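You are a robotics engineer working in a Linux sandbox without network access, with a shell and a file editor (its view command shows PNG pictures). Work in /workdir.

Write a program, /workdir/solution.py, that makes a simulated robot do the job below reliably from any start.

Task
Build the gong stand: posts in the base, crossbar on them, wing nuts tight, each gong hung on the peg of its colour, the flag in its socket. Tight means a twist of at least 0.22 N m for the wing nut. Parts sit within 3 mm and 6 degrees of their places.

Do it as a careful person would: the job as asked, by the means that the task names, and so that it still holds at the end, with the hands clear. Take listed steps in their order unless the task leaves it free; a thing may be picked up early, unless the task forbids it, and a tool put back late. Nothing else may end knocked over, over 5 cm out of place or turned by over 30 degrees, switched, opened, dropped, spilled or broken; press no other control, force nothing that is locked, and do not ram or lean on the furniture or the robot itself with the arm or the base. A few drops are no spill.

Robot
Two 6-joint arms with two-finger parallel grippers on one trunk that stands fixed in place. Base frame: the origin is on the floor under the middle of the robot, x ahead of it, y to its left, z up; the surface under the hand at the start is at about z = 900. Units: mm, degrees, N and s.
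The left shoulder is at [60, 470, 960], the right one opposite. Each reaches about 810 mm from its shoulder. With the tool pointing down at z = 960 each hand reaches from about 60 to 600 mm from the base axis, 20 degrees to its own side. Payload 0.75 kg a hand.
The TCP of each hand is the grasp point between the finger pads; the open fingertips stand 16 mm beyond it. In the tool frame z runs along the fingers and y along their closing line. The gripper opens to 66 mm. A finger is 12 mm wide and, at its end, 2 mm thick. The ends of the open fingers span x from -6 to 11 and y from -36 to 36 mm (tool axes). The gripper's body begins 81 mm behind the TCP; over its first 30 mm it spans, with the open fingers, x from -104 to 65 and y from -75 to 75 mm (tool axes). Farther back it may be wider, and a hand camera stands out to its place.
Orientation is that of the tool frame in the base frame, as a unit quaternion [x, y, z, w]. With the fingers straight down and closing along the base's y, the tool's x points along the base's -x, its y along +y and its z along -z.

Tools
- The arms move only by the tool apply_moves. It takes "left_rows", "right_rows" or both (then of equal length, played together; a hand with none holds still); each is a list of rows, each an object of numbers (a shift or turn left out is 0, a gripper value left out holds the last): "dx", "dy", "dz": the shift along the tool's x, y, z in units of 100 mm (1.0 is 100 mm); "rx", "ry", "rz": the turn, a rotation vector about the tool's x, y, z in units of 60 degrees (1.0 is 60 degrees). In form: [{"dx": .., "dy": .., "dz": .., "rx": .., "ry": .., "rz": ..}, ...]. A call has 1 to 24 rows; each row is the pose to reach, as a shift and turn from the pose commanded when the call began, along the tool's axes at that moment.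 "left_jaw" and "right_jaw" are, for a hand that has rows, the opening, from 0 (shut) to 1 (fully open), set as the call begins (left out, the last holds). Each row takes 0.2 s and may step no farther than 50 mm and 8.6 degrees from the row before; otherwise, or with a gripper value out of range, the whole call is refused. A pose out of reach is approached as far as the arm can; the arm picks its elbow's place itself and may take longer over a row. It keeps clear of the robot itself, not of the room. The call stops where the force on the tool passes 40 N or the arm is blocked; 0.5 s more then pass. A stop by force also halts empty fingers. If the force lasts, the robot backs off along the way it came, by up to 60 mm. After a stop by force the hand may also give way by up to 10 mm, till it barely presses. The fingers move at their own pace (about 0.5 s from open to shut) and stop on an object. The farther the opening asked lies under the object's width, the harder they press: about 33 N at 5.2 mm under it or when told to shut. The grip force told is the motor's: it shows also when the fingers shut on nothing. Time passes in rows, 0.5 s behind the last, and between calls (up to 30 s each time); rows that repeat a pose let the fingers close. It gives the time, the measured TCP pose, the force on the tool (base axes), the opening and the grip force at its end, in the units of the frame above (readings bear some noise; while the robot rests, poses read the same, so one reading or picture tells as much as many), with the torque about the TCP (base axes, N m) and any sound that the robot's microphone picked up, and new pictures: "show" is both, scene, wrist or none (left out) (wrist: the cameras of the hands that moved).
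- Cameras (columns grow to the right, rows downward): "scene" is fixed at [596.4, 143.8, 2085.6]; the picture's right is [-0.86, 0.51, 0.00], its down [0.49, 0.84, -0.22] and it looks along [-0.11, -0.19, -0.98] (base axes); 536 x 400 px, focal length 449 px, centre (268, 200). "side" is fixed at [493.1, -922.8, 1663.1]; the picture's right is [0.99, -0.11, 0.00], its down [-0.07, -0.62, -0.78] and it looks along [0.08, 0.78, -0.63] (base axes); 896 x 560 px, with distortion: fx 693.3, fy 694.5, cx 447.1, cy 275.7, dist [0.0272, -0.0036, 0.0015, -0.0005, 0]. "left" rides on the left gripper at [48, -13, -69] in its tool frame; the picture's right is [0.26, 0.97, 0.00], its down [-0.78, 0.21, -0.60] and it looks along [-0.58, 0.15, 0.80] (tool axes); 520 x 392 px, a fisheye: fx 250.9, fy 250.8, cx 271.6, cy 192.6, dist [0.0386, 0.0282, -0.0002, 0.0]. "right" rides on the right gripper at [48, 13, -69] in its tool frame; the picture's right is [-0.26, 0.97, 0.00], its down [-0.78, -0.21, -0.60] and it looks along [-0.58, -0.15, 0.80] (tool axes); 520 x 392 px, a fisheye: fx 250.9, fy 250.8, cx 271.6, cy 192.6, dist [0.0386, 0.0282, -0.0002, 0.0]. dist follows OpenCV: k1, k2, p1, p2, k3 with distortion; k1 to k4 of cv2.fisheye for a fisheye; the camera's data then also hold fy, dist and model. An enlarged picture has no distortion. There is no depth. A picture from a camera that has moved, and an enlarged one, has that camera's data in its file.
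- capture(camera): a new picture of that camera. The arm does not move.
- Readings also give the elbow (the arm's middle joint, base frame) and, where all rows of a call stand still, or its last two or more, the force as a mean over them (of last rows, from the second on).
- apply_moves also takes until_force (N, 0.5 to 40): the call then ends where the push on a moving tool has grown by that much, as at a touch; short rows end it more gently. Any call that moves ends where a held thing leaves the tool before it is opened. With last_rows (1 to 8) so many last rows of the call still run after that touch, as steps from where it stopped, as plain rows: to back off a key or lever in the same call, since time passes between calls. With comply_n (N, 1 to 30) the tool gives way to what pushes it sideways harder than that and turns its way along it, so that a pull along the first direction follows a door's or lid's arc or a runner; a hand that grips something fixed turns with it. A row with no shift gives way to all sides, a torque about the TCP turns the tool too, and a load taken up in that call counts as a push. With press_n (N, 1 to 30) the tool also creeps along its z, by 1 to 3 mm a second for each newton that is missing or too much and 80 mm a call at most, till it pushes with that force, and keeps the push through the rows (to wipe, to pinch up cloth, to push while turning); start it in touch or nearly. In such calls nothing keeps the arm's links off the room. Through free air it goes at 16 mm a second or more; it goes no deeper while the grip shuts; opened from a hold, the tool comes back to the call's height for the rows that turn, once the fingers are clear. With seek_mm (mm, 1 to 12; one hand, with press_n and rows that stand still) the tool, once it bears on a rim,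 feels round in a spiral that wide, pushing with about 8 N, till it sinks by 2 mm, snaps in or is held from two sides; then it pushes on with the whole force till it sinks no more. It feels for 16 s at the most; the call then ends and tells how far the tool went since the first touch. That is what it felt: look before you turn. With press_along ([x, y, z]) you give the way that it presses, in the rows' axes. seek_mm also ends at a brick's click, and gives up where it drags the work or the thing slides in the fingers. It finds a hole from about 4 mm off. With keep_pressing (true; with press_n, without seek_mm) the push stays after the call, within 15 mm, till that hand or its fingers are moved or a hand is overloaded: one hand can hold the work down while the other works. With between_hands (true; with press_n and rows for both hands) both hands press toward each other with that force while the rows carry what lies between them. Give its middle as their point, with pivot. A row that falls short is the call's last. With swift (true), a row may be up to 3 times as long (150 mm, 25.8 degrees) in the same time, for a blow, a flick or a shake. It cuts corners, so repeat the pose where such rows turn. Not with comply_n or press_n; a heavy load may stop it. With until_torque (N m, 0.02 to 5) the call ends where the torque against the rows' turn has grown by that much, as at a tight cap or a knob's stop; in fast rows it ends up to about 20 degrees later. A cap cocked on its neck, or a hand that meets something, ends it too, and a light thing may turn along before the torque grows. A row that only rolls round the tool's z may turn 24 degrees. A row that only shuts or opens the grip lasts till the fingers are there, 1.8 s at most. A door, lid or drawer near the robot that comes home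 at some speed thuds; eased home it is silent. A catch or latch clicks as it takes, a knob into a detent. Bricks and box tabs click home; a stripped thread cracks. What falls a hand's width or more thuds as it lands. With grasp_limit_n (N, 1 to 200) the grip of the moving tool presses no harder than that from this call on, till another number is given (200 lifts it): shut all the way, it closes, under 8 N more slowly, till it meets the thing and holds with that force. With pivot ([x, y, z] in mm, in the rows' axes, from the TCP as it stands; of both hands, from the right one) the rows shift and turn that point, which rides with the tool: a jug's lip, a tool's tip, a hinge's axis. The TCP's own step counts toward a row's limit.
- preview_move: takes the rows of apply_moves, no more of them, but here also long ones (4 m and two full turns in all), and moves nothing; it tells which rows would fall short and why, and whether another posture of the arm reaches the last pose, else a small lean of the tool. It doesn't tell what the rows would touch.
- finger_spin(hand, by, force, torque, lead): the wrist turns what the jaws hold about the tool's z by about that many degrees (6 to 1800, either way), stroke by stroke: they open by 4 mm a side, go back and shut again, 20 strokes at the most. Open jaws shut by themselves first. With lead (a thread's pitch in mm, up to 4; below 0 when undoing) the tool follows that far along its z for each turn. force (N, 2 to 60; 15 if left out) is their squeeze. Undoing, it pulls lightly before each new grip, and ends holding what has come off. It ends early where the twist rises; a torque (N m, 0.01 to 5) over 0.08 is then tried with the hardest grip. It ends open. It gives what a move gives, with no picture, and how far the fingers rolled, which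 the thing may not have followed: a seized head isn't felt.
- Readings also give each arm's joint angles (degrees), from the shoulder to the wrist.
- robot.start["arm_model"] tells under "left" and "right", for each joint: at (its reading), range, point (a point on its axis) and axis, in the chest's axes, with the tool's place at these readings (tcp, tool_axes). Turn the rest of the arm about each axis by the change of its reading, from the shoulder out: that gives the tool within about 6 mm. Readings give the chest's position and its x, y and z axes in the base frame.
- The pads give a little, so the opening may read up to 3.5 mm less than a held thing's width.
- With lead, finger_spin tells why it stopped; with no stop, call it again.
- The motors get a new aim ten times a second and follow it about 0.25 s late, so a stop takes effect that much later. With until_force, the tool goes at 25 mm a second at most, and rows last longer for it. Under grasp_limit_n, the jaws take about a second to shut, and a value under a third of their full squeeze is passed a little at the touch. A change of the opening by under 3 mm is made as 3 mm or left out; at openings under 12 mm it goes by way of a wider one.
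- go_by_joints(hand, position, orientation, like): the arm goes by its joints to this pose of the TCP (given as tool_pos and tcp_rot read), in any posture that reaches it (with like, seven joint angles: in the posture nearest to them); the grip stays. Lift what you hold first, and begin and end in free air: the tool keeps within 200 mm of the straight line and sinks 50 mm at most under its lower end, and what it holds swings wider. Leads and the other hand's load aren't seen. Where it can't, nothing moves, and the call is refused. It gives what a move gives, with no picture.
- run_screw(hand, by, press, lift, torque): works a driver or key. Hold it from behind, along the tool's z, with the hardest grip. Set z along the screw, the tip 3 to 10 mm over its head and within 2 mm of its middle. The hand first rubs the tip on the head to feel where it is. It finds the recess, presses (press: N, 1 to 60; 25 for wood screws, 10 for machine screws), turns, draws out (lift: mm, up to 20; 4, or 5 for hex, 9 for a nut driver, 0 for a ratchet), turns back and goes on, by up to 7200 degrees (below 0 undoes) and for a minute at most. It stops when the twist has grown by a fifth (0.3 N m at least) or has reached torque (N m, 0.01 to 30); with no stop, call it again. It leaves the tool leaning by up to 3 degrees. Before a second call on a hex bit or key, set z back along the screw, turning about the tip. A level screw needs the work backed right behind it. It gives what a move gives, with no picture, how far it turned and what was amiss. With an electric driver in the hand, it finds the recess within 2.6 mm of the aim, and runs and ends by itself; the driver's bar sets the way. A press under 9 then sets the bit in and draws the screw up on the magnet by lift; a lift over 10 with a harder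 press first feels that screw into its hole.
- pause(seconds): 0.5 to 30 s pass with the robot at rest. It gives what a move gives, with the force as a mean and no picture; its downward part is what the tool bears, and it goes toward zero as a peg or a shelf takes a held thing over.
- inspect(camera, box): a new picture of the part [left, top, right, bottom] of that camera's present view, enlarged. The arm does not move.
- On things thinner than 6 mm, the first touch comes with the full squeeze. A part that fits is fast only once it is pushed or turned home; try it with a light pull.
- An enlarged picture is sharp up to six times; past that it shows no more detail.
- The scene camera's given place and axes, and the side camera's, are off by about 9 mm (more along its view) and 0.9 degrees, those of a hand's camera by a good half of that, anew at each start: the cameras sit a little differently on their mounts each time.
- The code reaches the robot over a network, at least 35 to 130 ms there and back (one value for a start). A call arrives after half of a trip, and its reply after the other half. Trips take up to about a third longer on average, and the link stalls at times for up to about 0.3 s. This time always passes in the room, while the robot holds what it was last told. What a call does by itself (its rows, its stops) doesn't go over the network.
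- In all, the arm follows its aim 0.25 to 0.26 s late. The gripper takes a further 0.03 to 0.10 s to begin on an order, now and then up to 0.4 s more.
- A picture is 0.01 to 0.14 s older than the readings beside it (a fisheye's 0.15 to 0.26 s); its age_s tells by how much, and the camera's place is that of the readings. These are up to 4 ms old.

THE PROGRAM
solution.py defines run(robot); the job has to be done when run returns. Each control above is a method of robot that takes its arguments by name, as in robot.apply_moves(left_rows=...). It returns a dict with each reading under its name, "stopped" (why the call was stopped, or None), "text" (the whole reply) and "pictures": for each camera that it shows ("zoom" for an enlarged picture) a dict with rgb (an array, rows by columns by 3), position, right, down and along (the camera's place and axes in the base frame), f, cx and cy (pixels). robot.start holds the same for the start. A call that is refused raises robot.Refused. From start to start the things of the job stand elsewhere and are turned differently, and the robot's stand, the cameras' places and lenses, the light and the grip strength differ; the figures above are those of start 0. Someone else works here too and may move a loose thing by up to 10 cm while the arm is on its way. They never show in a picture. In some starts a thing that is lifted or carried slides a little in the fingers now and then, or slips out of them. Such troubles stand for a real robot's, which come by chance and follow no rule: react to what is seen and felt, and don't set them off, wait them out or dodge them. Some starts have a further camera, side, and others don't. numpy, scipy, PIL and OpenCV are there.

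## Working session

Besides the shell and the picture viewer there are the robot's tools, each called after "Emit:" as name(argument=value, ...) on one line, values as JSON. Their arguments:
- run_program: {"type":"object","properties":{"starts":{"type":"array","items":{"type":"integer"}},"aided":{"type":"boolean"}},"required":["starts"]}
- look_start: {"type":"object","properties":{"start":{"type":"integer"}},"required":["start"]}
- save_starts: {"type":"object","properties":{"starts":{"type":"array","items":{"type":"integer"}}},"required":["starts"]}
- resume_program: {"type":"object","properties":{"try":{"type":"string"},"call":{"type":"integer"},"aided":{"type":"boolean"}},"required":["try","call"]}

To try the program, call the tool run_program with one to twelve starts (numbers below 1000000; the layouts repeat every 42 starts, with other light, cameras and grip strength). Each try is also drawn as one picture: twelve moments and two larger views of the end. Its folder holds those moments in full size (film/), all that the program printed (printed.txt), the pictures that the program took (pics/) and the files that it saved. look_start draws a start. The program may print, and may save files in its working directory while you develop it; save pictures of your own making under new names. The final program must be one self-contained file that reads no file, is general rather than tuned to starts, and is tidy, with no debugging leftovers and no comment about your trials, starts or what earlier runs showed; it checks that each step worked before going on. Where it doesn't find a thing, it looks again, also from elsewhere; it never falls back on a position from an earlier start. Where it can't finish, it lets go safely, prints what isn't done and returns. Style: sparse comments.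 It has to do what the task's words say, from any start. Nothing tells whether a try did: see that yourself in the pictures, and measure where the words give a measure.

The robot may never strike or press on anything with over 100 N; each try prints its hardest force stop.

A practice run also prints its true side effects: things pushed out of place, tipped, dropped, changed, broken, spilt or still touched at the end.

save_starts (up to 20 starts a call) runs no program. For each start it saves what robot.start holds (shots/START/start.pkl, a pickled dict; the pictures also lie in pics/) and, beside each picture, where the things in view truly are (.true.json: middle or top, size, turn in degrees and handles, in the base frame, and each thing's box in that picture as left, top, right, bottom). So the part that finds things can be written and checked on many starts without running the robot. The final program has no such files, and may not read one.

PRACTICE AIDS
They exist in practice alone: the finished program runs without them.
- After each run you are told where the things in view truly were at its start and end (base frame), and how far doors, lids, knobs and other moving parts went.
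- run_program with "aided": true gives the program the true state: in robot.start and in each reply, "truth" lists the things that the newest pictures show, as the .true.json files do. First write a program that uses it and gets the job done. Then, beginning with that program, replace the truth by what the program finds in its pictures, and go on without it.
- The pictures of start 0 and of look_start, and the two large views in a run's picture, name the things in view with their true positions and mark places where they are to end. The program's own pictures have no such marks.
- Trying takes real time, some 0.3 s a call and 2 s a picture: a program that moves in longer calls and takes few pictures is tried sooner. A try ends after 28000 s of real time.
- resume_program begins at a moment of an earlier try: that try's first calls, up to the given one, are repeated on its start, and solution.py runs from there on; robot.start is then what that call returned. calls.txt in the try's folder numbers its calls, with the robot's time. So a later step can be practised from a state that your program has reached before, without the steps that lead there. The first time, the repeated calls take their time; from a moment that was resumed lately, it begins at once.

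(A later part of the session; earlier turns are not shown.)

```bash
cd /workdir; wc -l src/*.py; ls dev; ls runs | tail -20
```

```text
   126 src/s00_geom.py
   110 src/s10_shape.py
   102 src/s15_parts.py
   211 src/s20_view.py
    95 src/s25_space.py
    71 src/s30_chain.py
   123 src/s35_world.py
   259 src/s40_arm.py
   135 src/s45_kinds.py
   180 src/s50_scene.py
   247 src/s55_survey.py
    92 src/s57_hunt.py
   409 src/s60_handle.py
   202 src/s70_join.py
   138 src/s75_nuts.py
   289 src/s80_job.py
  2789 total
a1.py
a10.py
a11.py
a12.py
a13.py
a14.py
a15.py
a16.py
a17.py
a18.py
a19.py
a2.py
a20.py
a21.py
a3.py
a4.py
a5.py
a6.py
a7.py
a8.py
a9.py
b1.py
b2.py
build.py
bundle.py
c1.py
c2.py
c3.py
c4.py
cal.py
cal.sh
cal0.pkl
cal1.pkl
cal2.pkl
cal2.py
dbg.py
dims0.pkl
e1.py
e10.py
e11.py
e2.py
e3.py
e4.py
e5.py
e6.py
e7.py
e8.py
e9.py
ed.py
h.py
kin.py
kinsim.py
lib.py
log7.pkl
m1.py
m2.py
mont.py
off.py
p2.py
p3.py
p4.py
p5.py
p6.py
pj.py
probe_lib.py
r1.py
res.py
roc.py
rp.py
src_028
st.py
t1.py
t10.py
t2.py
t3.py
t4.py
t5.py
t6.py
t7.py
t8.py
t9.py
tr.sh
u.py
029_start18
029_start19
029_start8
029_start9
030_start12
030_start15
030_start16
030_start17
030_start18
030_start20
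030_start8
030_start9
031_start21
031_start22
031_start23
031_start24
031_start25
031_start26
031_start27
031_start28
```

```bash
cd /workdir/src; cat s00_geom.py s10_shape.py s15_parts.py
```

```text
"""Builds the gong stand with two soft arms, guided by edge models fitted to the pictures."""
import collections
import contextlib
import copy
import functools
import itertools
import operator

import cv2
import numpy as np
from scipy.optimize import linear_sum_assignment
from scipy.spatial import ConvexHull
from scipy.spatial.transform import Rotation

X, Y, Z = np.eye(3)
RNG = np.random.default_rng(0)
COST = operator.itemgetter(0)


class Trouble(Exception):
    pass


class NoWay(Trouble):
    pass


class Lost(Trouble):
    def __init__(self, thing):
        super().__init__("the %s is not where it was thought to be" % thing.name)
        self.thing = thing


class Slipped(Trouble):
    def __init__(self, arm):
        super().__init__("the %s slipped from the %s hand" % (arm.held.name, arm.name))
        self.arm = arm


# ---------------------------------------------------------------- geometry

def unit(v):
    v = np.asarray(v, float)
    return v / np.maximum(np.linalg.norm(v, axis=-1, keepdims=True), 1e-9)


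def norm(v):
    return float(np.linalg.norm(v))


def rot(axis, degrees=1.0):
    return cv2.Rodrigues(np.radians(degrees) * np.asarray(axis, float))[0]


def rotvec(R):
    return Rotation.from_matrix(R).as_rotvec(degrees=True)


def pose(p=(0, 0, 0), R=None):
    T = np.eye(4)
    T[:3, 3] = p
    if R is not None:
        T[:3, :3] = R
    return T


def flat_pose(x, y, z, yaw):
    return pose((x, y, z), rot(Z, yaw))


def inv(T):
    return pose(-T[:3, :3].T @ T[:3, 3], T[:3, :3].T)


def at(T, points):
    return np.asarray(points, float) @ T[:3, :3].T + T[:3, 3]


def shifted(T, shift):
    return pose(T[:3, 3] + shift, T[:3, :3])


def backed(W, distance):
    return W @ pose((0, 0, -distance))


def twist(d, pivot):
    """The rigid move that shifts the pivot by d[:3] and turns about it by d[3:] degrees."""
    R = rot(d[3:])
    return pose(pivot + d[:3] - R @ pivot, R)


def untwist(T, pivot):
    return np.r_[at(T, pivot) - pivot, rotvec(T[:3, :3])]


def between(A, B, share):
    return twist(share * untwist(B @ inv(A), A[:3, 3]), A[:3, 3]) @ A


def yaw_of(v):
    return float(np.degrees(np.arctan2(v[1], v[0])))


def angle(a, b):
    return float(np.degrees(np.arccos(np.clip(unit(a) @ unit(b), -1, 1))))


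def frame(z, y):
    z = unit(z)
    x = unit(np.cross(y, z))
    return np.c_[x, np.cross(z, x), z]


def skew(v):
    return np.array([[0, -v[2], v[1]], [v[2], 0, -v[0]], [-v[1], v[0], 0]])


def box_points(*sides):
    return np.array(list(itertools.product(*sides)), float)


def half_spaces(points):
    return np.unique(ConvexHull(points).equations.round(4), axis=0)


# ---------------------------------------------------------------- shapes

class Shape:
    """Edge samples (point, tangent, two face normals, length, shade), round flanks and convex solids.

    Shade -1 marks the outline of a dark part, +1 the rim of a dark hole.
    """

    def __init__(self):
        self.edges, self.flanks, self.hulls, self.solids, self.bounds = np.zeros((0, 14)), [], [], [], []

    def edge(self, a, b, n1, n2, shade=0, trim=0.0):
        length = norm(b - a) - 2 * trim
        count = max(2, round(length / (2 if length < 40 else 4)))
        way = unit(b - a)
        rows = [np.r_[a + way * (trim + (i + .5) * length / count), way, n1, n2, length / count, shade]
                for i in range(count)]
        self.edges = np.vstack([self.edges, rows])

    def solid(self, points):
        self.hulls.append(np.array(points, float))
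        self.solids.append(half_spaces(points))
        centre = np.mean(points, 0)
        self.bounds.append((centre, np.linalg.norm(points - centre, axis=1).max()))

    def prism(self, outline, z0, z1, T=np.eye(4), shade=0, trim=.5, skip=(), sharp=True, solid=True):
        R, n = T[:3, :3], len(outline)
        low, top = (at(T, [(x, y, z) for x, y in outline]) for z in (z0, z1))
        out = [unit(np.cross(low[(i + 1) % n] - low[i], R @ Z)) for i in range(n)]
        for i in range(n):
            if i in skip:
                continue
            self.edge(top[i], top[(i + 1) % n], out[i], R @ Z, shade, trim)
            self.edge(low[i], low[(i + 1) % n], out[i], -R @ Z, shade, trim)
            if sharp and (i - 1) % n not in skip and out[i] @ out[i - 1] < .8:
                self.edge(low[i], top[i], out[i], out[i - 1], shade)
        if solid:
            self.solid(np.r_[low, top])

    def block(self, sx, sy, z0, z1, x=0.0, **how):
        outline = [(x - sx / 2, -sy / 2), (x + sx / 2, -sy / 2), (x + sx / 2, sy / 2), (x - sx / 2, sy / 2)]
        self.prism(outline, z0, z1, **how)

    def square_hole(self, side, centre):
        for k in range(4):
            out, way = rot(Z, 90 * k) @ X, rot(Z, 90 * k) @ Y
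            self.edge(centre + (out - way) * side / 2, centre + (out + way) * side / 2, Z, Z, 1, .5)

    def ring(self, radius, z, T, slopes, shade=0):
        """A circle round T's z axis; slopes are the two faces' normals as (radial, axial)."""
        count = int(np.clip(radius * 4, 12, 28))
        for k in range(count):
            R = T[:3, :3] @ rot(Z, 360 * k / count)
            n1, n2 = (R @ unit((r, 0, a)) for r, a in slopes)
            row = np.r_[T[:3, 3] + R @ (radius, 0, z), R @ Y, n1, n2, 2 * np.pi * radius / count, shade]
            self.edges = np.vstack([self.edges, row])

    def round_hole(self, radius, z, T=np.eye(4), facing=1, shade=1):
        self.ring(radius, z, T, [(0, facing)] * 2, shade)

    def lathe(self, profile, T=np.eye(4), foot=True, top=True):
        slopes = [(0, -1)] + [(b[1] - a[1], a[0] - b[0]) for a, b in zip(profile, profile[1:])] + [(0, 1)]
        for i, (r, z) in enumerate(profile):
            if (i or foot) and (i < len(profile) - 1 or top):
                self.ring(r, z, T, slopes[i:i + 2])
        for a, b in zip(profile, profile[1:]):
            if b[1] - a[1] > 1.5:
                self.flanks.append((T, a, b))
        turn = np.arange(10) * np.pi / 5
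        self.solid(at(T, [(r * np.cos(t), r * np.sin(t), z) for r, z in profile for t in turn]))

    def seen_from(self, eye):
        """Rows of point, tangent, length and the sign of the step in brightness to the tangent's side."""
        e = self.edges
        look = unit(eye - e[:, :3])
        f1, f2 = (e[:, 6:9] * look).sum(1), (e[:, 9:12] * look).sum(1)
        side = np.sign((np.cross(e[:, 3:6], look) * (e[:, 6:9] + e[:, 9:12])).sum(1))
        sign = np.where(e[:, 13] > 0, 1, np.where((e[:, 13] < 0) & (f1 * f2 < 0), side, 0))
        rows = [np.c_[e[:, :6], e[:, 12], sign][np.maximum(f1, f2) > .1]]
        for T, (r0, z0), (r1, z1) in self.flanks:
            local = at(inv(T), eye)
            lean = (r0 + (r1 - r0) * (local[2] - z0) / (z1 - z0)) / max(norm(local[:2]), 1e-6)
            if abs(lean) < .95:
                count = max(2, round((z1 - z0) / 2))
                for way in (-1, 1):
                    t = np.arctan2(local[1], local[0]) + way * np.arccos(lean)
                    a, b = at(T, [(r * np.cos(t), r * np.sin(t), z) for r, z in ((r0, z0), (r1, z1))])
                    points = a + (np.arange(count)[:, None] + .5) / count * (b - a)
                    rows.append(np.c_[points, np.tile(np.r_[unit(b - a), norm(b - a) / count, 0], (count, 1))])
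        return np.vstack(rows)

    def hides(self, eye, points, grow=-.35):
        hidden = np.zeros(len(points), bool)
        if not len(points):
            return hidden
        middle = points.mean(0)
        way, far = unit(middle - eye), norm(middle - eye)
        wide = np.linalg.norm(points - middle, axis=1).max()
        for planes, (centre, radius) in zip(self.solids, self.bounds):
            along = np.clip((centre - eye) @ way, 0, far)
            if norm(eye + along * way - centre) > radius + wide + 1:
                continue
            start = planes[:, :3] @ eye + planes[:, 3] - grow
            rate = (points - eye) @ planes[:, :3].T
            cut = -start / np.where(np.abs(rate) < 1e-9, 1e-9, rate)
            enter = np.where(rate < 0, cut, 0).max(1)
            hidden |= enter < np.minimum(np.where(rate >= 0, cut, 1).min(1), 1)
        return hidden


# ---------------------------------------------------------------- the parts

COLOURS = ("white", "yellow", "orange", "red", "green", "blue")
TINTS = np.array([(.95, .95, 1), (.9, .75, .2), (.95, .45, .15), (.75, .18, .2), (.25, .6, .35), (.2, .35, .8)])
WOOD = (.75, .55, .35)
GONG_WIDTH = dict(zip(COLOURS, (42, 38, 34, 30, 27, 24)))
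PEGS = (-102, -55, -12, 28, 66, 103)
GONG_SLOTS = [pose((x, y, 5)) for x in (-58, 0, 58) for y in (-38, 38)]
SPAN = 135
SHOULDER = 112
UPRIGHT = pose(R=rot(X, 90))


def base_shape():
    s = Shape()
    s.block(299.4, 79.6, 0, 7.4, shade=-1, trim=4, sharp=False)
    for x in (-SPAN, SPAN):
        s.block(27.4, 27.4, 7.4, 33.8, x, trim=2)
        s.square_hole(16.7, np.array([x, 0, 34]))
    return s


def bar_shape():
    s = Shape()
    s.block(299.6, 17.8, 0, 13.7, shade=-1, trim=2)
    for x in (-SPAN, SPAN):
        s.round_hole(3.6, 14, pose((x, 0, 0)))
        s.round_hole(3.6, 0, pose((x, 0, 0)), -1)
    s.lathe([(7.9, 14), (7.9, 27.3)])
    s.round_hole(4.4, 27.3)
    for x in PEGS:
        T = pose((x, -9, 7), rot(X, 90))
        s.lathe([(6.5, 0), (6.5, 11)], T)
        s.lathe([(2.5, 11), (2.5, 20.5)], T, foot=False, top=False)
        s.lathe([(4, 21), (1.5, 26)], T)
    return s


def post_shape():
    s = Shape()
    s.block(16, 16, 2, 112)
    s.lathe([(3, 112), (3, 137), (2, 138)])
    return s


def gong_shape(colour):
    s, w = Shape(), GONG_WIDTH[colour] / 2
    top = 2 * w + 33
    s.prism([(-w, 0), (w, 0), (w, 2 * w), (9.9, 2 * w), (9.9, top), (-9.9, top), (-9.9, 2 * w), (-w, 2 * w)],
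            -2, 2, UPRIGHT, trim=1.5, sharp=False, solid=False)
    s.solid(box_points((-w, w), (-2, 2), (0, 2 * w)))
    s.solid(box_points((-10, 10), (-2, 2), (0, top)))
    for face in (-1, 1):
        s.round_hole(5.75, 2 * face, pose((0, 0, top - 17), rot(X, 90)), face, 0)
    return s


def nut_shape():
    s = Shape()
    s.lathe([(8.5, .2), (8.5, 11.8)])
    s.round_hole(3.3, 11.4)
    s.round_hole(3.3, .6, facing=-1)
    for turn in (0, 180):
        s.prism([(8, 2.9), (15.8, 8.1), (17.8, 20.6), (12.5, 22.7), (8, 12.5)], -1.95, 1.95,
                pose(R=rot(Z, turn)) @ UPRIGHT, trim=1, skip=(4,), sharp=False)
    return s


def flag_shape():
    s = Shape()
    s.lathe([(2.5, 0), (4, 2), (4, 14)], top=False)
    s.lathe([(6, 14), (6, 40.2), (2, 44)], top=False)
    s.lathe([(2, 44), (2, 75)], foot=False)
    s.prism([(2, 50), (36.2, 62), (2, 74.4)], -.75, .75, UPRIGHT, skip=(2,), sharp=False)
    return s


def holder_shape(sx, sy, sz):
    s = Shape()
    s.block(sx, sy, 0, sz, trim=6, sharp=False)
    return s


def finger_shape(side):
    s, flip = Shape(), np.array([1, side, 1])
    s.edge(flip * (9.4, 0, 16), flip * (-.3, 0, 16), -side * Y, Z, -1, .7)
    s.edge(flip * (-.3, 0, 16), flip * (-22.9, 6.1, -48), -side * Y, -X, -1, 1)
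    s.edge(flip * (9.4, 2.6, 16), flip * (17.8, 19.85, -25), flip * (1, -.5, 0), flip * (0, 1, .5), -1, 1)
    s.solid(flip * [(9.4, 0, 16), (-.3, 0, 16), (9.4, 2.6, 16), (-.3, 2.6, 16), (21, 26, -40), (21, 5, -40),
                    (-27, 7, -60), (-27, 33, -60)])
    s.solid(flip * [(21, 5, -37), (21, 28, -37), (31, 5, -43), (31, 30, -43), (35, 6, -58), (35, 33, -58),
                    (-27, 7, -60), (-27, 33, -60), (-27, 7, -81), (-27, 33, -81), (35, 7, -81), (35, 33, -81)])
    return s


FINGERS = {side: finger_shape(side) for side in (-1, 1)}


def fingers_at(T, width):
    return [(shape, T @ pose((0, side * width / 2, 0))) for side, shape in FINGERS.items()]
```

```bash
cd /workdir/src; cat s20_view.py s25_space.py s30_chain.py s35_world.py
```

```text
# ---------------------------------------------------------------- pictures and fitting

class View:
    """A picture and the pose of its camera."""

    def __init__(self, picture, T=None):
        self.rgb = np.ascontiguousarray(picture["rgb"], np.uint8)
        self.height, self.width = self.rgb.shape[:2]
        self.focal = np.array([picture["f"], picture.get("fy", picture["f"])])
        self.centre = np.array([picture["cx"], picture["cy"]]) - .5
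        self.dist = picture["dist"] if picture.get("model") == "fisheye" else None
        axes = np.c_[picture["right"], picture["down"], picture["along"]]
        self.told = pose(picture["position"], Rotation.from_matrix(axes).as_matrix())
        self.T = self.told if T is None else T
        self.image = cv2.GaussianBlur(self.rgb.astype(np.float32), (0, 0), .7)
        self.maps = {}

    def shrunk(self, k):
        if k == 1:
            return self
        small = copy.copy(self)
        small.width, small.height, small.maps = self.width // k, self.height // k, {}
        small.focal, small.centre = self.focal / k, (self.centre + .5) / k - .5
        whole = self.rgb[:small.height * k, :small.width * k].astype(np.float32)
        small.image = cv2.GaussianBlur(cv2.resize(whole, (small.width, small.height), interpolation=cv2.INTER_AREA),
                                       (0, 0), .6)
        return small

    def part(self, point, radius):
        """The picture of what lies within so many millimetres of a point."""
        middle, half, part = self.pixels(point), radius * self.scale(point), copy.copy(self)
        (u0, v0), (u1, v1) = np.clip([middle - half, middle + half], 0, (self.width, self.height)).astype(int)
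        part.rgb, part.image, part.maps = self.rgb[v0:v1, u0:u1], self.image[v0:v1, u0:u1], {}
        part.width, part.height, part.centre = u1 - u0, v1 - v0, self.centre - (u0, v0)
        return part

    def scale(self, point):
        """Pixels to the millimetre there."""
        p = at(inv(self.T), point)
        return self.focal[0] / max(p[2] if self.dist is None else norm(p), 20)

    def pixels(self, points):
        p = at(inv(self.T), points)
        if self.dist is None:
            return p[..., :2] / np.maximum(p[..., 2:], 1e-3) * self.focal + self.centre
        r = np.maximum(np.linalg.norm(p[..., :2], axis=-1, keepdims=True), 1e-9)
        t = np.arctan2(r, p[..., 2:])
        bent = t * (1 + sum(k * t ** (2 * i + 2) for i, k in enumerate(self.dist)))
        return p[..., :2] / r * bent * self.focal + self.centre

    def rays(self):
        """The way that each pixel looks, in a picture without distortion."""
        v, u = np.indices((self.height, self.width))
        return unit(np.dstack([(np.dstack([u, v]) - self.centre) / self.focal, np.ones(u.shape)])) @ self.T[:3, :3].T

    def inside(self, uv, margin=3):
        ok = (uv >= margin).all(-1) & (uv < (self.width - 1 - margin, self.height - 1 - margin)).all(-1)
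        return ok if self.dist is None else ok & (np.linalg.norm((uv - self.centre) / self.focal, axis=-1) < 1.08)

    def sample(self, uv, image=None):
        grid = uv.reshape(len(uv), -1, 2).astype(np.float32)
        image = self.image if image is None else image
        out = cv2.remap(image, grid[..., 0], grid[..., 1], cv2.INTER_LINEAR, borderMode=cv2.BORDER_REPLICATE)
        return out.reshape(*uv.shape[:-1], -1)

    def edge_maps(self, slack):
        """Edge strength by direction (16 signed, then 8 unsigned), spread over slack pixels."""
        if 0 not in self.maps:
            gx, gy = (cv2.Sobel(self.image, cv2.CV_32F, *d, scale=1 / 8) for d in ((1, 0), (0, 1)))
            level = cv2.blur(self.image.mean(2), (5, 5)) + 40
            whole = np.sqrt((gx ** 2 + gy ** 2).mean(2)) + 1e-3
            power = (whole / level) ** 2
            power = power / (power + .03 ** 2)
            maps = self.maps[0] = np.zeros((24, self.height, self.width), np.uint8)
            for k in range(8):
                along = cv2.addWeighted(gx, np.cos(k * np.pi / 8), gy, np.sin(k * np.pi / 8), 0)
                maps[16 + k] = 255 * power * ((along ** 2).mean(2) / whole ** 2) ** 4
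                maps[k] = maps[16 + k] * (along.mean(2) > 0)
                maps[8 + k] = maps[16 + k] - maps[k]
        if slack not in self.maps:
            disc = cv2.getStructuringElement(cv2.MORPH_ELLIPSE, (slack // 2 * 2 + 1,) * 2)
            self.maps[slack] = np.array([cv2.GaussianBlur(cv2.dilate(m, disc), (0, 0), slack * .6)
                                         for m in self.maps[0]])
        return self.maps[slack]


class Outline:
    """The visible edge samples of placed shapes in a view, and how they shift with a twist about the pivot."""

    def __init__(self, view, placed, others, pivot):
        eye, rows = view.T[:3, 3], []
        for shape, T in placed:
            r = shape.seen_from(at(inv(T), eye))
            rows.append(np.c_[at(T, r[:, :3]), r[:, 3:6] @ T[:3, :3].T, r[:, 6:]])
        self.keep = np.zeros(sum(map(len, rows)), bool)
        rows = np.vstack(rows)
        index = np.flatnonzero(view.inside(view.pixels(rows[:, :3])) & ((rows[:, :3] - eye) @ view.T[:3, 2] > 10))
        for shapes, grow in ((placed, -.35), (others, .3)):
            for shape, T in shapes:
                index = index[~shape.hides(at(inv(T), eye), at(inv(T), rows[index, :3]), grow)]
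        self.keep[index] = True
        rows = rows[index]
        self.view, self.points, self.sign = view, rows[:, :3], rows[:, 7]
        self.uv = view.pixels(self.points)
        slide = np.stack([view.pixels(self.points + .05 * a) - self.uv for a in (X, Y, Z)], -1) / .05
        tangent = np.einsum("nij,nj->ni", slide, rows[:, 3:6])
        self.normal = unit(tangent)[:, ::-1] * (-1, 1)
        self.weight = np.minimum(np.linalg.norm(tangent, axis=1) * rows[:, 6] / 4, 1)
        arm = np.radians(self.points - pivot)
        self.jac = np.concatenate([slide, np.cross(arm[:, None], slide)], 2)

    def scores(self, twists, slack):
        maps = self.view.edge_maps(slack)
        pick = np.arange(0, len(self.uv), len(self.uv) // 350 + 1)
        towards = self.normal[pick] * np.where(self.sign[pick] < 0, -1, 1)[:, None]
        way = np.round(np.arctan2(towards[:, 1], towards[:, 0]) * 8 / np.pi).astype(int) % 16
        way = np.where(self.sign[pick] == 0, 16 + way % 8, way)
        u, v = ((self.uv[pick, k] + .5).astype(np.float32) + (twists @ self.jac[pick, k].T).astype(np.float32)
                for k in (0, 1))
        u, v = np.clip(u, 0, self.view.width - 1).astype(int), np.clip(v, 0, self.view.height - 1).astype(int)
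        return maps[way, v, u] @ self.weight[pick] / self.weight[pick].sum() / 255

    def match(self, reach):
        """Per sample, the offset along its normal to the most likely edge, and that edge's strength."""
        steps = np.arange(-np.ceil(reach) - 2, np.ceil(reach) + 2.1, .5)
        line = self.uv[:, None] + steps[None, :, None] * self.normal[:, None]
        side = self.normal[:, None, ::-1] * (1, -1)
        lanes = np.array([self.view.sample(line + k * side) for k in (-1, 0, 1)])
        values, askew = lanes.mean(0), ((lanes[2] - lanes[0])[:, 2:-2] ** 2).mean(2)
        rise = values[:, 2:] - values[:, :-2]
        power = np.sqrt((rise ** 2).mean(2))
        contrast = (power / (values[:, 1:-1].mean(2) + 40))[:, 1:-1]
        right = (rise.mean(2) * self.sign[:, None] >= 0)[:, 1:-1]
        before, here, after = power[:, :-2], power[:, 1:-1], power[:, 2:]
        offset = steps[2:-2] + .25 * (before - after) / np.minimum(before - 2 * here + after, -1e-6)
        peak = (here >= before) & (here > after) & right
        strength = np.where(peak, contrast ** 2 / (contrast ** 2 + .025 ** 2) / (1 + (askew / (here ** 2 + .1)) ** 2), 0)
        offset = np.where(peak, offset, 0)
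        best = (strength * (contrast + .1) * np.exp(-.5 * (offset / (.6 * reach)) ** 2)).argmax(1)
        rows = np.arange(len(best))
        return offset[rows, best], strength[rows, best]


class Fit:
    """Moves placed shapes as one body, within a prior spread, till their edges lie on those in the view."""

    def __init__(self, view, placed, cov, pivot, others=()):
        self.placed, self.others, self.pivot = placed, others, pivot
        self.root = np.linalg.cholesky(cov + 1e-6 * np.eye(6))
        self.prior = np.linalg.inv(self.root @ self.root.T)
        self.d, self.quality, self.support, self.info = np.zeros(6), 0.0, 0.0, np.zeros((6, 6))
        line = self.outline(view, self.d)
        if len(line.uv) < 8:
            return
        doubt = np.sqrt(((line.jac @ self.root) ** 2).sum((1, 2)).mean())
        shrink = int(np.clip(min(doubt / 7, np.ptp(line.uv, axis=0).max() / 45), 1, 4))
        small = view.shrunk(shrink)
        starts = [self.d] + (self.search(small) if doubt > 1.5 else [])
        best = max((self.refine(small, d) for d in starts), key=lambda result: result[0])
        if shrink > 1:
            best = self.refine(view, best[1])
        _, self.d, self.quality, self.support, self.info = best

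    def outline(self, view, d):
        move = twist(d, self.pivot)
        return Outline(view, [(shape, move @ T) for shape, T in self.placed], self.others, self.pivot + d[:3])

    def search(self, view):
        line = self.outline(view, np.zeros(6))
        if len(line.uv) < 8:
            return []
        shift = line.jac @ self.root
        gains, axes = np.linalg.eigh(np.einsum("nij,nik->jk", shift, shift) / len(shift))
        gains = np.sqrt(np.maximum(gains, 1e-9))
        slack = next((s for s in (1, 2, 4) if np.prod(np.maximum(3 * gains / s, 1)) < 3000), 8)
        trials = np.r_[np.zeros((1, 6)), RNG.normal(size=(4000, 6))]
        while True:
            scores = line.scores(trials @ self.root.T, slack) - .004 * (trials ** 2).sum(1)
            order, best = np.argsort(-scores), []
            while len(order) and len(best) < (12 if slack > 1 else 3):
                best.append(trials[order[0]])
                order = order[np.linalg.norm((trials[order] - best[-1]) @ axes * gains, axis=1) > 1.5 * slack]
            if slack == 1:
                return [self.root @ b for b in best]
            jitter = RNG.normal(size=(len(best), 200, 6)) * np.minimum(.7 * slack / gains, .7)
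            trials = np.r_[best, (np.array(best)[:, None] + jitter @ axes.T).reshape(-1, 6)]
            slack //= 2

    def refine(self, view, d):
        for reach in (4, 3, 2.5, 2):
            line = self.outline(view, d)
            if len(line.uv) < 8:
                return -1.0, d, 0.0, 0.0, np.zeros((6, 6))
            offset, strength = line.match(reach)
            jac, step = np.einsum("ni,nij->nj", line.normal, line.jac), np.zeros(6)
            for _ in range(4):
                trust = line.weight * strength / (1 + ((offset - jac @ step) / (.4 * reach)) ** 2) ** 2
                info = (jac.T * trust) @ jac
                step = np.linalg.solve(info + self.prior, (jac.T * trust) @ offset - self.prior @ d)
            d = untwist(twist(step, self.pivot + d[:3]) @ twist(d, self.pivot), self.pivot)
        slack = max(.9, .25 * view.scale(self.pivot))
        support = float((line.weight * strength) @ np.exp(-.5 * ((offset - jac @ step) / slack) ** 2))
        quality = support / line.weight.sum()
        return quality - .004 * d @ self.prior @ d, d, quality, support, info

    def measurement(self, view):
        """Rows and values of unit noise; edges err together, so only a few count as independent."""
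        gain = min(10 / max(self.support, 1), .5) / (.3 + .2 * view.scale(self.pivot)) ** 2
        sizes, axes = np.linalg.eigh(self.info)
        sizes, axes = sizes[sizes > 1e-6], axes[:, sizes > 1e-6]
        return (axes * np.sqrt(gain * sizes)).T, axes.T @ (self.info + self.prior) @ self.d * np.sqrt(gain / sizes)
# ---------------------------------------------------------------- clearance

def box(x, y, z, T=np.eye(4)):
    low, high = np.array([x, y, z], float).T
    return T @ pose((low + high) / 2), (high - low) / 2


def skin(boxes, step):
    """Points on the faces of boxes."""
    points = []
    for T, half in boxes:
        grid = box_points(*(np.linspace(-h, h, int(np.ceil(2 * h / step)) + 1) for h in half))
        points.append(at(T, grid[(np.abs(grid) > half - 1e-6).any(1)]))
    return np.vstack(points)


def box_distance(local, half):
    out = np.abs(local) - half
    return np.sqrt((np.maximum(out, 0) ** 2).sum(-1)) + np.minimum(out.max(-1), 0)


def placed_boxes(boxes, T):
    return [(T @ B, half) for B, half in boxes]


class Cloud:
    """Surface points, each with the room that it asks for, in bunches that speed up the test against boxes."""

    FAR = 15.0

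    def __init__(self, points, radius):
        bunches, todo = [], [np.c_[points, np.broadcast_to(radius, len(points))]]
        while todo:
            p = todo.pop()
            if len(p) <= 24:
                bunches.append(np.resize(p, (24, 4)))
            else:
                todo += np.array_split(p[p[:, np.ptp(p[:, :3], axis=0).argmax()].argsort()], 2)
        self.bunches = np.array(bunches)
        self.centres = self.bunches[..., :3].mean(1)
        self.bounds = (np.linalg.norm(self.bunches[..., :3] - self.centres[:, None], axis=2)
                       + self.bunches[..., 3]).max(1)

    def gaps(self, poses, boxes):
        """The least gap to the boxes at each pose, up to FAR."""
        poses = np.reshape(poses, (-1, 4, 4))
        gaps = np.full(len(poses), self.FAR)
        if not boxes or not len(poses):
            return gaps
        halves = np.array([half for _, half in boxes])
        local = np.linalg.inv(np.array([T for T, _ in boxes])) @ poses[:, None]
        middle = self.centres.mean(0)
        whole = (np.linalg.norm(self.centres - middle, axis=1) + self.bounds).max()
        m, b = np.nonzero(box_distance(local[..., :3, :3] @ middle + local[..., :3, 3], halves) < whole + self.FAR)
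        R, t = local[m, b, :3, :3].swapaxes(1, 2), local[m, b, None, :3, 3]
        k, g = np.nonzero(box_distance(self.centres @ R + t, halves[b, None]) < self.bounds + self.FAR)
        near = box_distance(self.bunches[g, :, :3] @ R[k] + t[k], halves[b[k], None]) - self.bunches[g, :, 3]
        np.minimum.at(gaps, m[k], near.min(1))
        return gaps


HAND = [box((-30, 32), (-76, 76), (-100, -80)), box((-26, 26), (-28, 28), (-225, -100)),
        box((-23, 23), (-22, 22), (-14, 14), pose((-81, 0, -111), rot(Y, 25))),
        box((-62, -26), (-16, 16), (-140, -108)), box((32, 68), (-26, 26), (-94, -60))]
FOREARM = [box((-35, 35), (-35, 35), (-40, 310))]
FOREARM_CLOUD = Cloud(np.outer(np.arange(-20, 311, 22), Z), 48)
# Rows of z, least and most x, inner and outer y of a finger
FINGER = np.array([(16, -.3, 9.4, 0, 2.6), (-25, -14.8, 17.8, 3.8, 20), (-43, -21, 31, 5, 30),
                   (-60, -27, 35, 6, 33), (-80, -27, 35, 7, 33)])
FINGER_LEVELS = np.array([16, 12.5, 9, 5, 1, -4, -10, -17, -25, -34, -43, -52, -61, -70, -80])


def finger_section(z):
    return [np.interp(-z, -FINGER[:, 0], FINGER[:, k]) for k in range(1, 5)]


def hand_boxes(width):
    boxes = list(HAND)
    for front, back in zip(FINGER_LEVELS[::2], FINGER_LEVELS[2::2]):
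        x0, x1, _, outer = finger_section(.3 * front + .7 * back)
        y = width / 2 + np.array([finger_section(front)[2], outer])
        boxes += [box((x0, x1), y, (back, front)), box((x0, x1), -y[::-1], (back, front))]
    return boxes


@functools.lru_cache(None)
def hand_cloud(width):
    points = [skin(HAND, 13)]
    for z in FINGER_LEVELS:
        x0, x1, inner, outer = finger_section(z)
        for side in (-1, 1):
            points.append(box_points(np.linspace(x0, x1, 4 if z > -20 else 6),
                                     side * (width / 2 + np.linspace(inner, outer, 2 if z > 0 else 3)), [z]))
    points = np.vstack(points)
    return Cloud(points, np.interp(points[:, 2], (-80, -25, 12, 16), (5, 2, 0, -.8)))
# ---------------------------------------------------------------- arm kinematics

def turns(axis, degrees):
    c, s = np.cos(np.radians(degrees)), np.sin(np.radians(degrees))
    i, j = (axis + 1) % 3, (axis + 2) % 3
    R = np.zeros(np.shape(degrees) + (3, 3))
    R[..., axis, axis], R[..., i, i], R[..., j, j], R[..., j, i], R[..., i, j] = 1, c, c, s, -s
    return R


def tool_reading(reply, name):
    return pose(reply[name + "_tool_pos"], Rotation.from_quat(reply[name + "_tcp_rot"]).as_matrix())


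class Chain:
    """Waist, shoulder, elbow and a spherical wrist, seen from the shoulder; all angles zero is straight up."""

    USED = [0, 1, 3, 4, 5, 6]

    def __init__(self, model):
        point, axis, read = (np.array(model[key], float)[self.USED] for key in ("point", "axis", "at"))
        self.shoulder = point[1]
        self.upper, self.fore, self.hand = (norm(b - a) for a, b in
                                            ((point[1], point[2]), (point[2], point[4]), (point[4], model["tcp"])))
        tool = pose(model["tcp"] - self.shoulder, Rotation.from_matrix(np.transpose(model["tool_axes"])).as_matrix())
        q = min(self.solve(tool)[0], key=lambda q: abs(abs(q[3]) - abs(read[3])))
        self.sign = np.sign((self.axes(q)[0] * axis).sum(1))
        self.zero = q - self.sign * read
        self.low, self.high = np.sort(np.array(model["range"])[self.USED].T * self.sign + self.zero, 0)

    def links(self, q):
        """The elbow, the wrist, the forearm's axes and the tool's pose."""
        q = np.moveaxis(np.asarray(q, float), -1, 0)
        waist = turns(2, q[0])
        forearm = waist @ turns(1, q[1] + q[2])
        elbow = (waist @ turns(1, q[1]))[..., 2] * self.upper
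        wrist = elbow + forearm[..., 2] * self.fore
        T = np.zeros(q.shape[1:] + (4, 4))
        T[..., :3, :3] = forearm @ turns(2, q[3]) @ turns(1, q[4]) @ turns(2, q[5])
        T[..., :3, 3], T[..., 3, 3] = wrist + T[..., :3, 2] * self.hand, 1
        return elbow, wrist, forearm, T

    def tool(self, q):
        return self.links(q)[3]

    def axes(self, q):
        elbow, wrist, forearm, T = self.links(q)
        return (np.array([Z, forearm[:, 1], forearm[:, 1], forearm[:, 2], forearm @ turns(2, q[3])[:, 1], T[:3, 2]]),
                np.array([0 * Z, 0 * Z, elbow, wrist, wrist, wrist]))

    def jacobian(self, q):
        """The tool's twist in its own axes for a degree of each joint."""
        (axes, points), T = self.axes(q), self.tool(q)
        return np.r_[T[:3, :3].T @ np.radians(np.cross(axes, T[:3, 3] - points)).T, T[:3, :3].T @ axes.T]

    def solve(self, T):
        """Both wrist postures for each pose, and how many millimetres of reach are to spare."""
        wrist = T[..., :3, 3] - self.hand * T[..., :3, 2]
        far, a, b = np.linalg.norm(wrist, axis=-1), self.upper, self.fore
        bend = np.arccos(np.clip((far ** 2 - a * a - b * b) / (2 * a * b), -1, 1))
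        lean = np.arccos(wrist[..., 2] / far) - np.arctan2(b * np.sin(bend), a + b * np.cos(bend))
        arm = np.degrees([np.arctan2(wrist[..., 1], wrist[..., 0]), lean, bend])
        M = np.swapaxes(turns(2, arm[0]) @ turns(1, arm[1] + arm[2]), -1, -2) @ T[..., :3, :3]
        both = [[*arm, *np.degrees([np.arctan2(s * M[..., 1, 2], s * M[..., 0, 2]),
                                    s * np.arccos(np.clip(M[..., 2, 2], -1, 1)),
                                    np.arctan2(s * M[..., 2, 1], -s * M[..., 2, 0])])] for s in (1, -1)]
        return np.moveaxis(np.array(both), (0, 1), (-2, -1)), a + b - far

    def nearest(self, T, like):
        both = like + (self.solve(T)[0] - like + 180) % 360 - 180
        return both[np.abs(both - like).sum(1).argmin()]
# ---------------------------------------------------------------- what is known of the world

def carry(T, pivot):
    """Turns a twist in T's own axes into one in the world's axes about the pivot."""
    R = T[:3, :3]
    return np.block([[R, np.radians(skew(T[:3, 3] - pivot) @ R)], [0 * R, R]])


class Beliefs:
    """A Kalman filter over the errors of all frames: cameras, arms and things."""

    def __init__(self):
        self.frames, self.cov = [], np.zeros((0, 0))

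    def saved(self):
        return self.cov.copy(), [dict(vars(frame_)) for frame_ in self.frames]

    def restore(self, saved):
        self.cov = saved[0].copy()
        for frame_, state in zip(self.frames, saved[1]):
            vars(frame_).update(state)

    def effect(self, a, b, pivot):
        return a.effect(pivot) - (b.effect(pivot) if b else 0)

    def spread(self, a, b, pivot):
        H = self.effect(a, b, pivot)
        return H @ self.cov @ H.T

    def doubt(self, a, b, pivot, ignore=0 * Z):
        """The largest spread of a point of a against b, and its way; one way may be left out."""
        across = np.eye(3) - np.outer(ignore, ignore)
        sizes, axes = np.linalg.eigh(across @ self.spread(a, b, pivot)[:3, :3] @ across)
        return float(np.sqrt(sizes[-1])), axes[:, -1]

    def learn(self, a, b, pivot, rows, values, noise, gate=np.inf):
        """Takes in that rows times a's twist against b equals the values, unless that is too much of a surprise."""
        H = rows @ self.effect(a, b, pivot)
        link = self.cov @ H.T
        weigh = np.linalg.inv(H @ link + noise)
        if values @ weigh @ values > gate:
            return False
        self.cov = self.cov - link @ weigh @ link.T
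        self.cov = (self.cov + self.cov.T) / 2
        errors = link @ weigh @ values
        for frame_ in self.frames:
            frame_.nudge(errors[frame_.slot])
        return True

    def tell(self, a, b, W, sigmas, gate=np.inf):
        """Takes in that a lies at W against b, to within sigmas along and about W's axes."""
        rows = np.linalg.inv(carry(W, W[:3, 3]))
        return self.learn(a, b, W[:3, 3], rows, rows @ untwist(W @ inv(a.W), W[:3, 3]), np.diag(np.square(sigmas)), gate)


class Frame:
    def __init__(self, beliefs, T, sigmas, parent=None):
        self.beliefs, self.T, self.parent = beliefs, T, parent
        self.slot = slice(len(beliefs.cov), len(beliefs.cov) + 6)
        beliefs.cov = np.pad(beliefs.cov, (0, 6))
        beliefs.cov[self.slot, self.slot] = np.diag(np.square(sigmas))
        beliefs.frames.append(self)

    @property
    def W(self):
        return self.parent.W @ self.T if self.parent else self.T

    def own_effect(self, pivot):
        return carry(self.W, pivot)

    def effect(self, pivot):
        H = self.parent.effect(pivot) if self.parent else np.zeros((6, len(self.beliefs.cov)))
        H[:, self.slot] += self.own_effect(pivot)
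        return H

    def nudge(self, d):
        self.T = self.T @ twist(d, 0 * Z)

    def fade(self, keep):
        self.beliefs.cov[self.slot] *= keep
        self.beliefs.cov[:, self.slot] *= keep

    def loosen(self, sigmas, about=None):
        """Adds doubt along and about the axes of a world pose, or the frame's own."""
        about = self.W if about is None else about
        A = np.linalg.solve(carry(self.W, about[:3, 3]), carry(about, about[:3, 3]))
        self.beliefs.cov[self.slot, self.slot] += (A * np.square(sigmas)) @ A.T

    def attach(self, parent):
        W, A = self.W, np.eye(len(self.beliefs.cov))
        A[self.slot] = np.linalg.solve(carry(W, W[:3, 3]), self.beliefs.effect(self, parent, W[:3, 3]))
        self.beliefs.cov = A @ self.beliefs.cov @ A.T
        self.parent, self.T = parent, inv(parent.W) @ W if parent else W

    def put(self, W, sigmas, parent=None, about=None):
        self.parent, self.T = parent, inv(parent.W) @ W if parent else W
        self.fade(0)
        self.loosen(sigmas, about)

    def rides_on(self, other):
        return self is other or (self.parent is not None and self.parent.rides_on(other))


class Marker:
    """A pose that is fixed on a frame."""

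    def __init__(self, on, T):
        self.W, self.effect = on.W @ T, on.effect


class Joints(Frame):
    """The pose that the joint readings give, with the errors of their zeros."""

    def __init__(self, beliefs, chain, parent):
        super().__init__(beliefs, np.eye(4), (1, 1, 1, 2.5, 2.5, 2.5), parent)
        self.chain, self.read, self.offset = chain, np.zeros(6), np.zeros(6)

    def own_effect(self, pivot):
        return carry(self.W, pivot) @ self.chain.jacobian(self.read + self.offset)

    def nudge(self, d):
        self.offset = self.offset + d
        self.T = self.chain.tool(self.read + self.offset)
```

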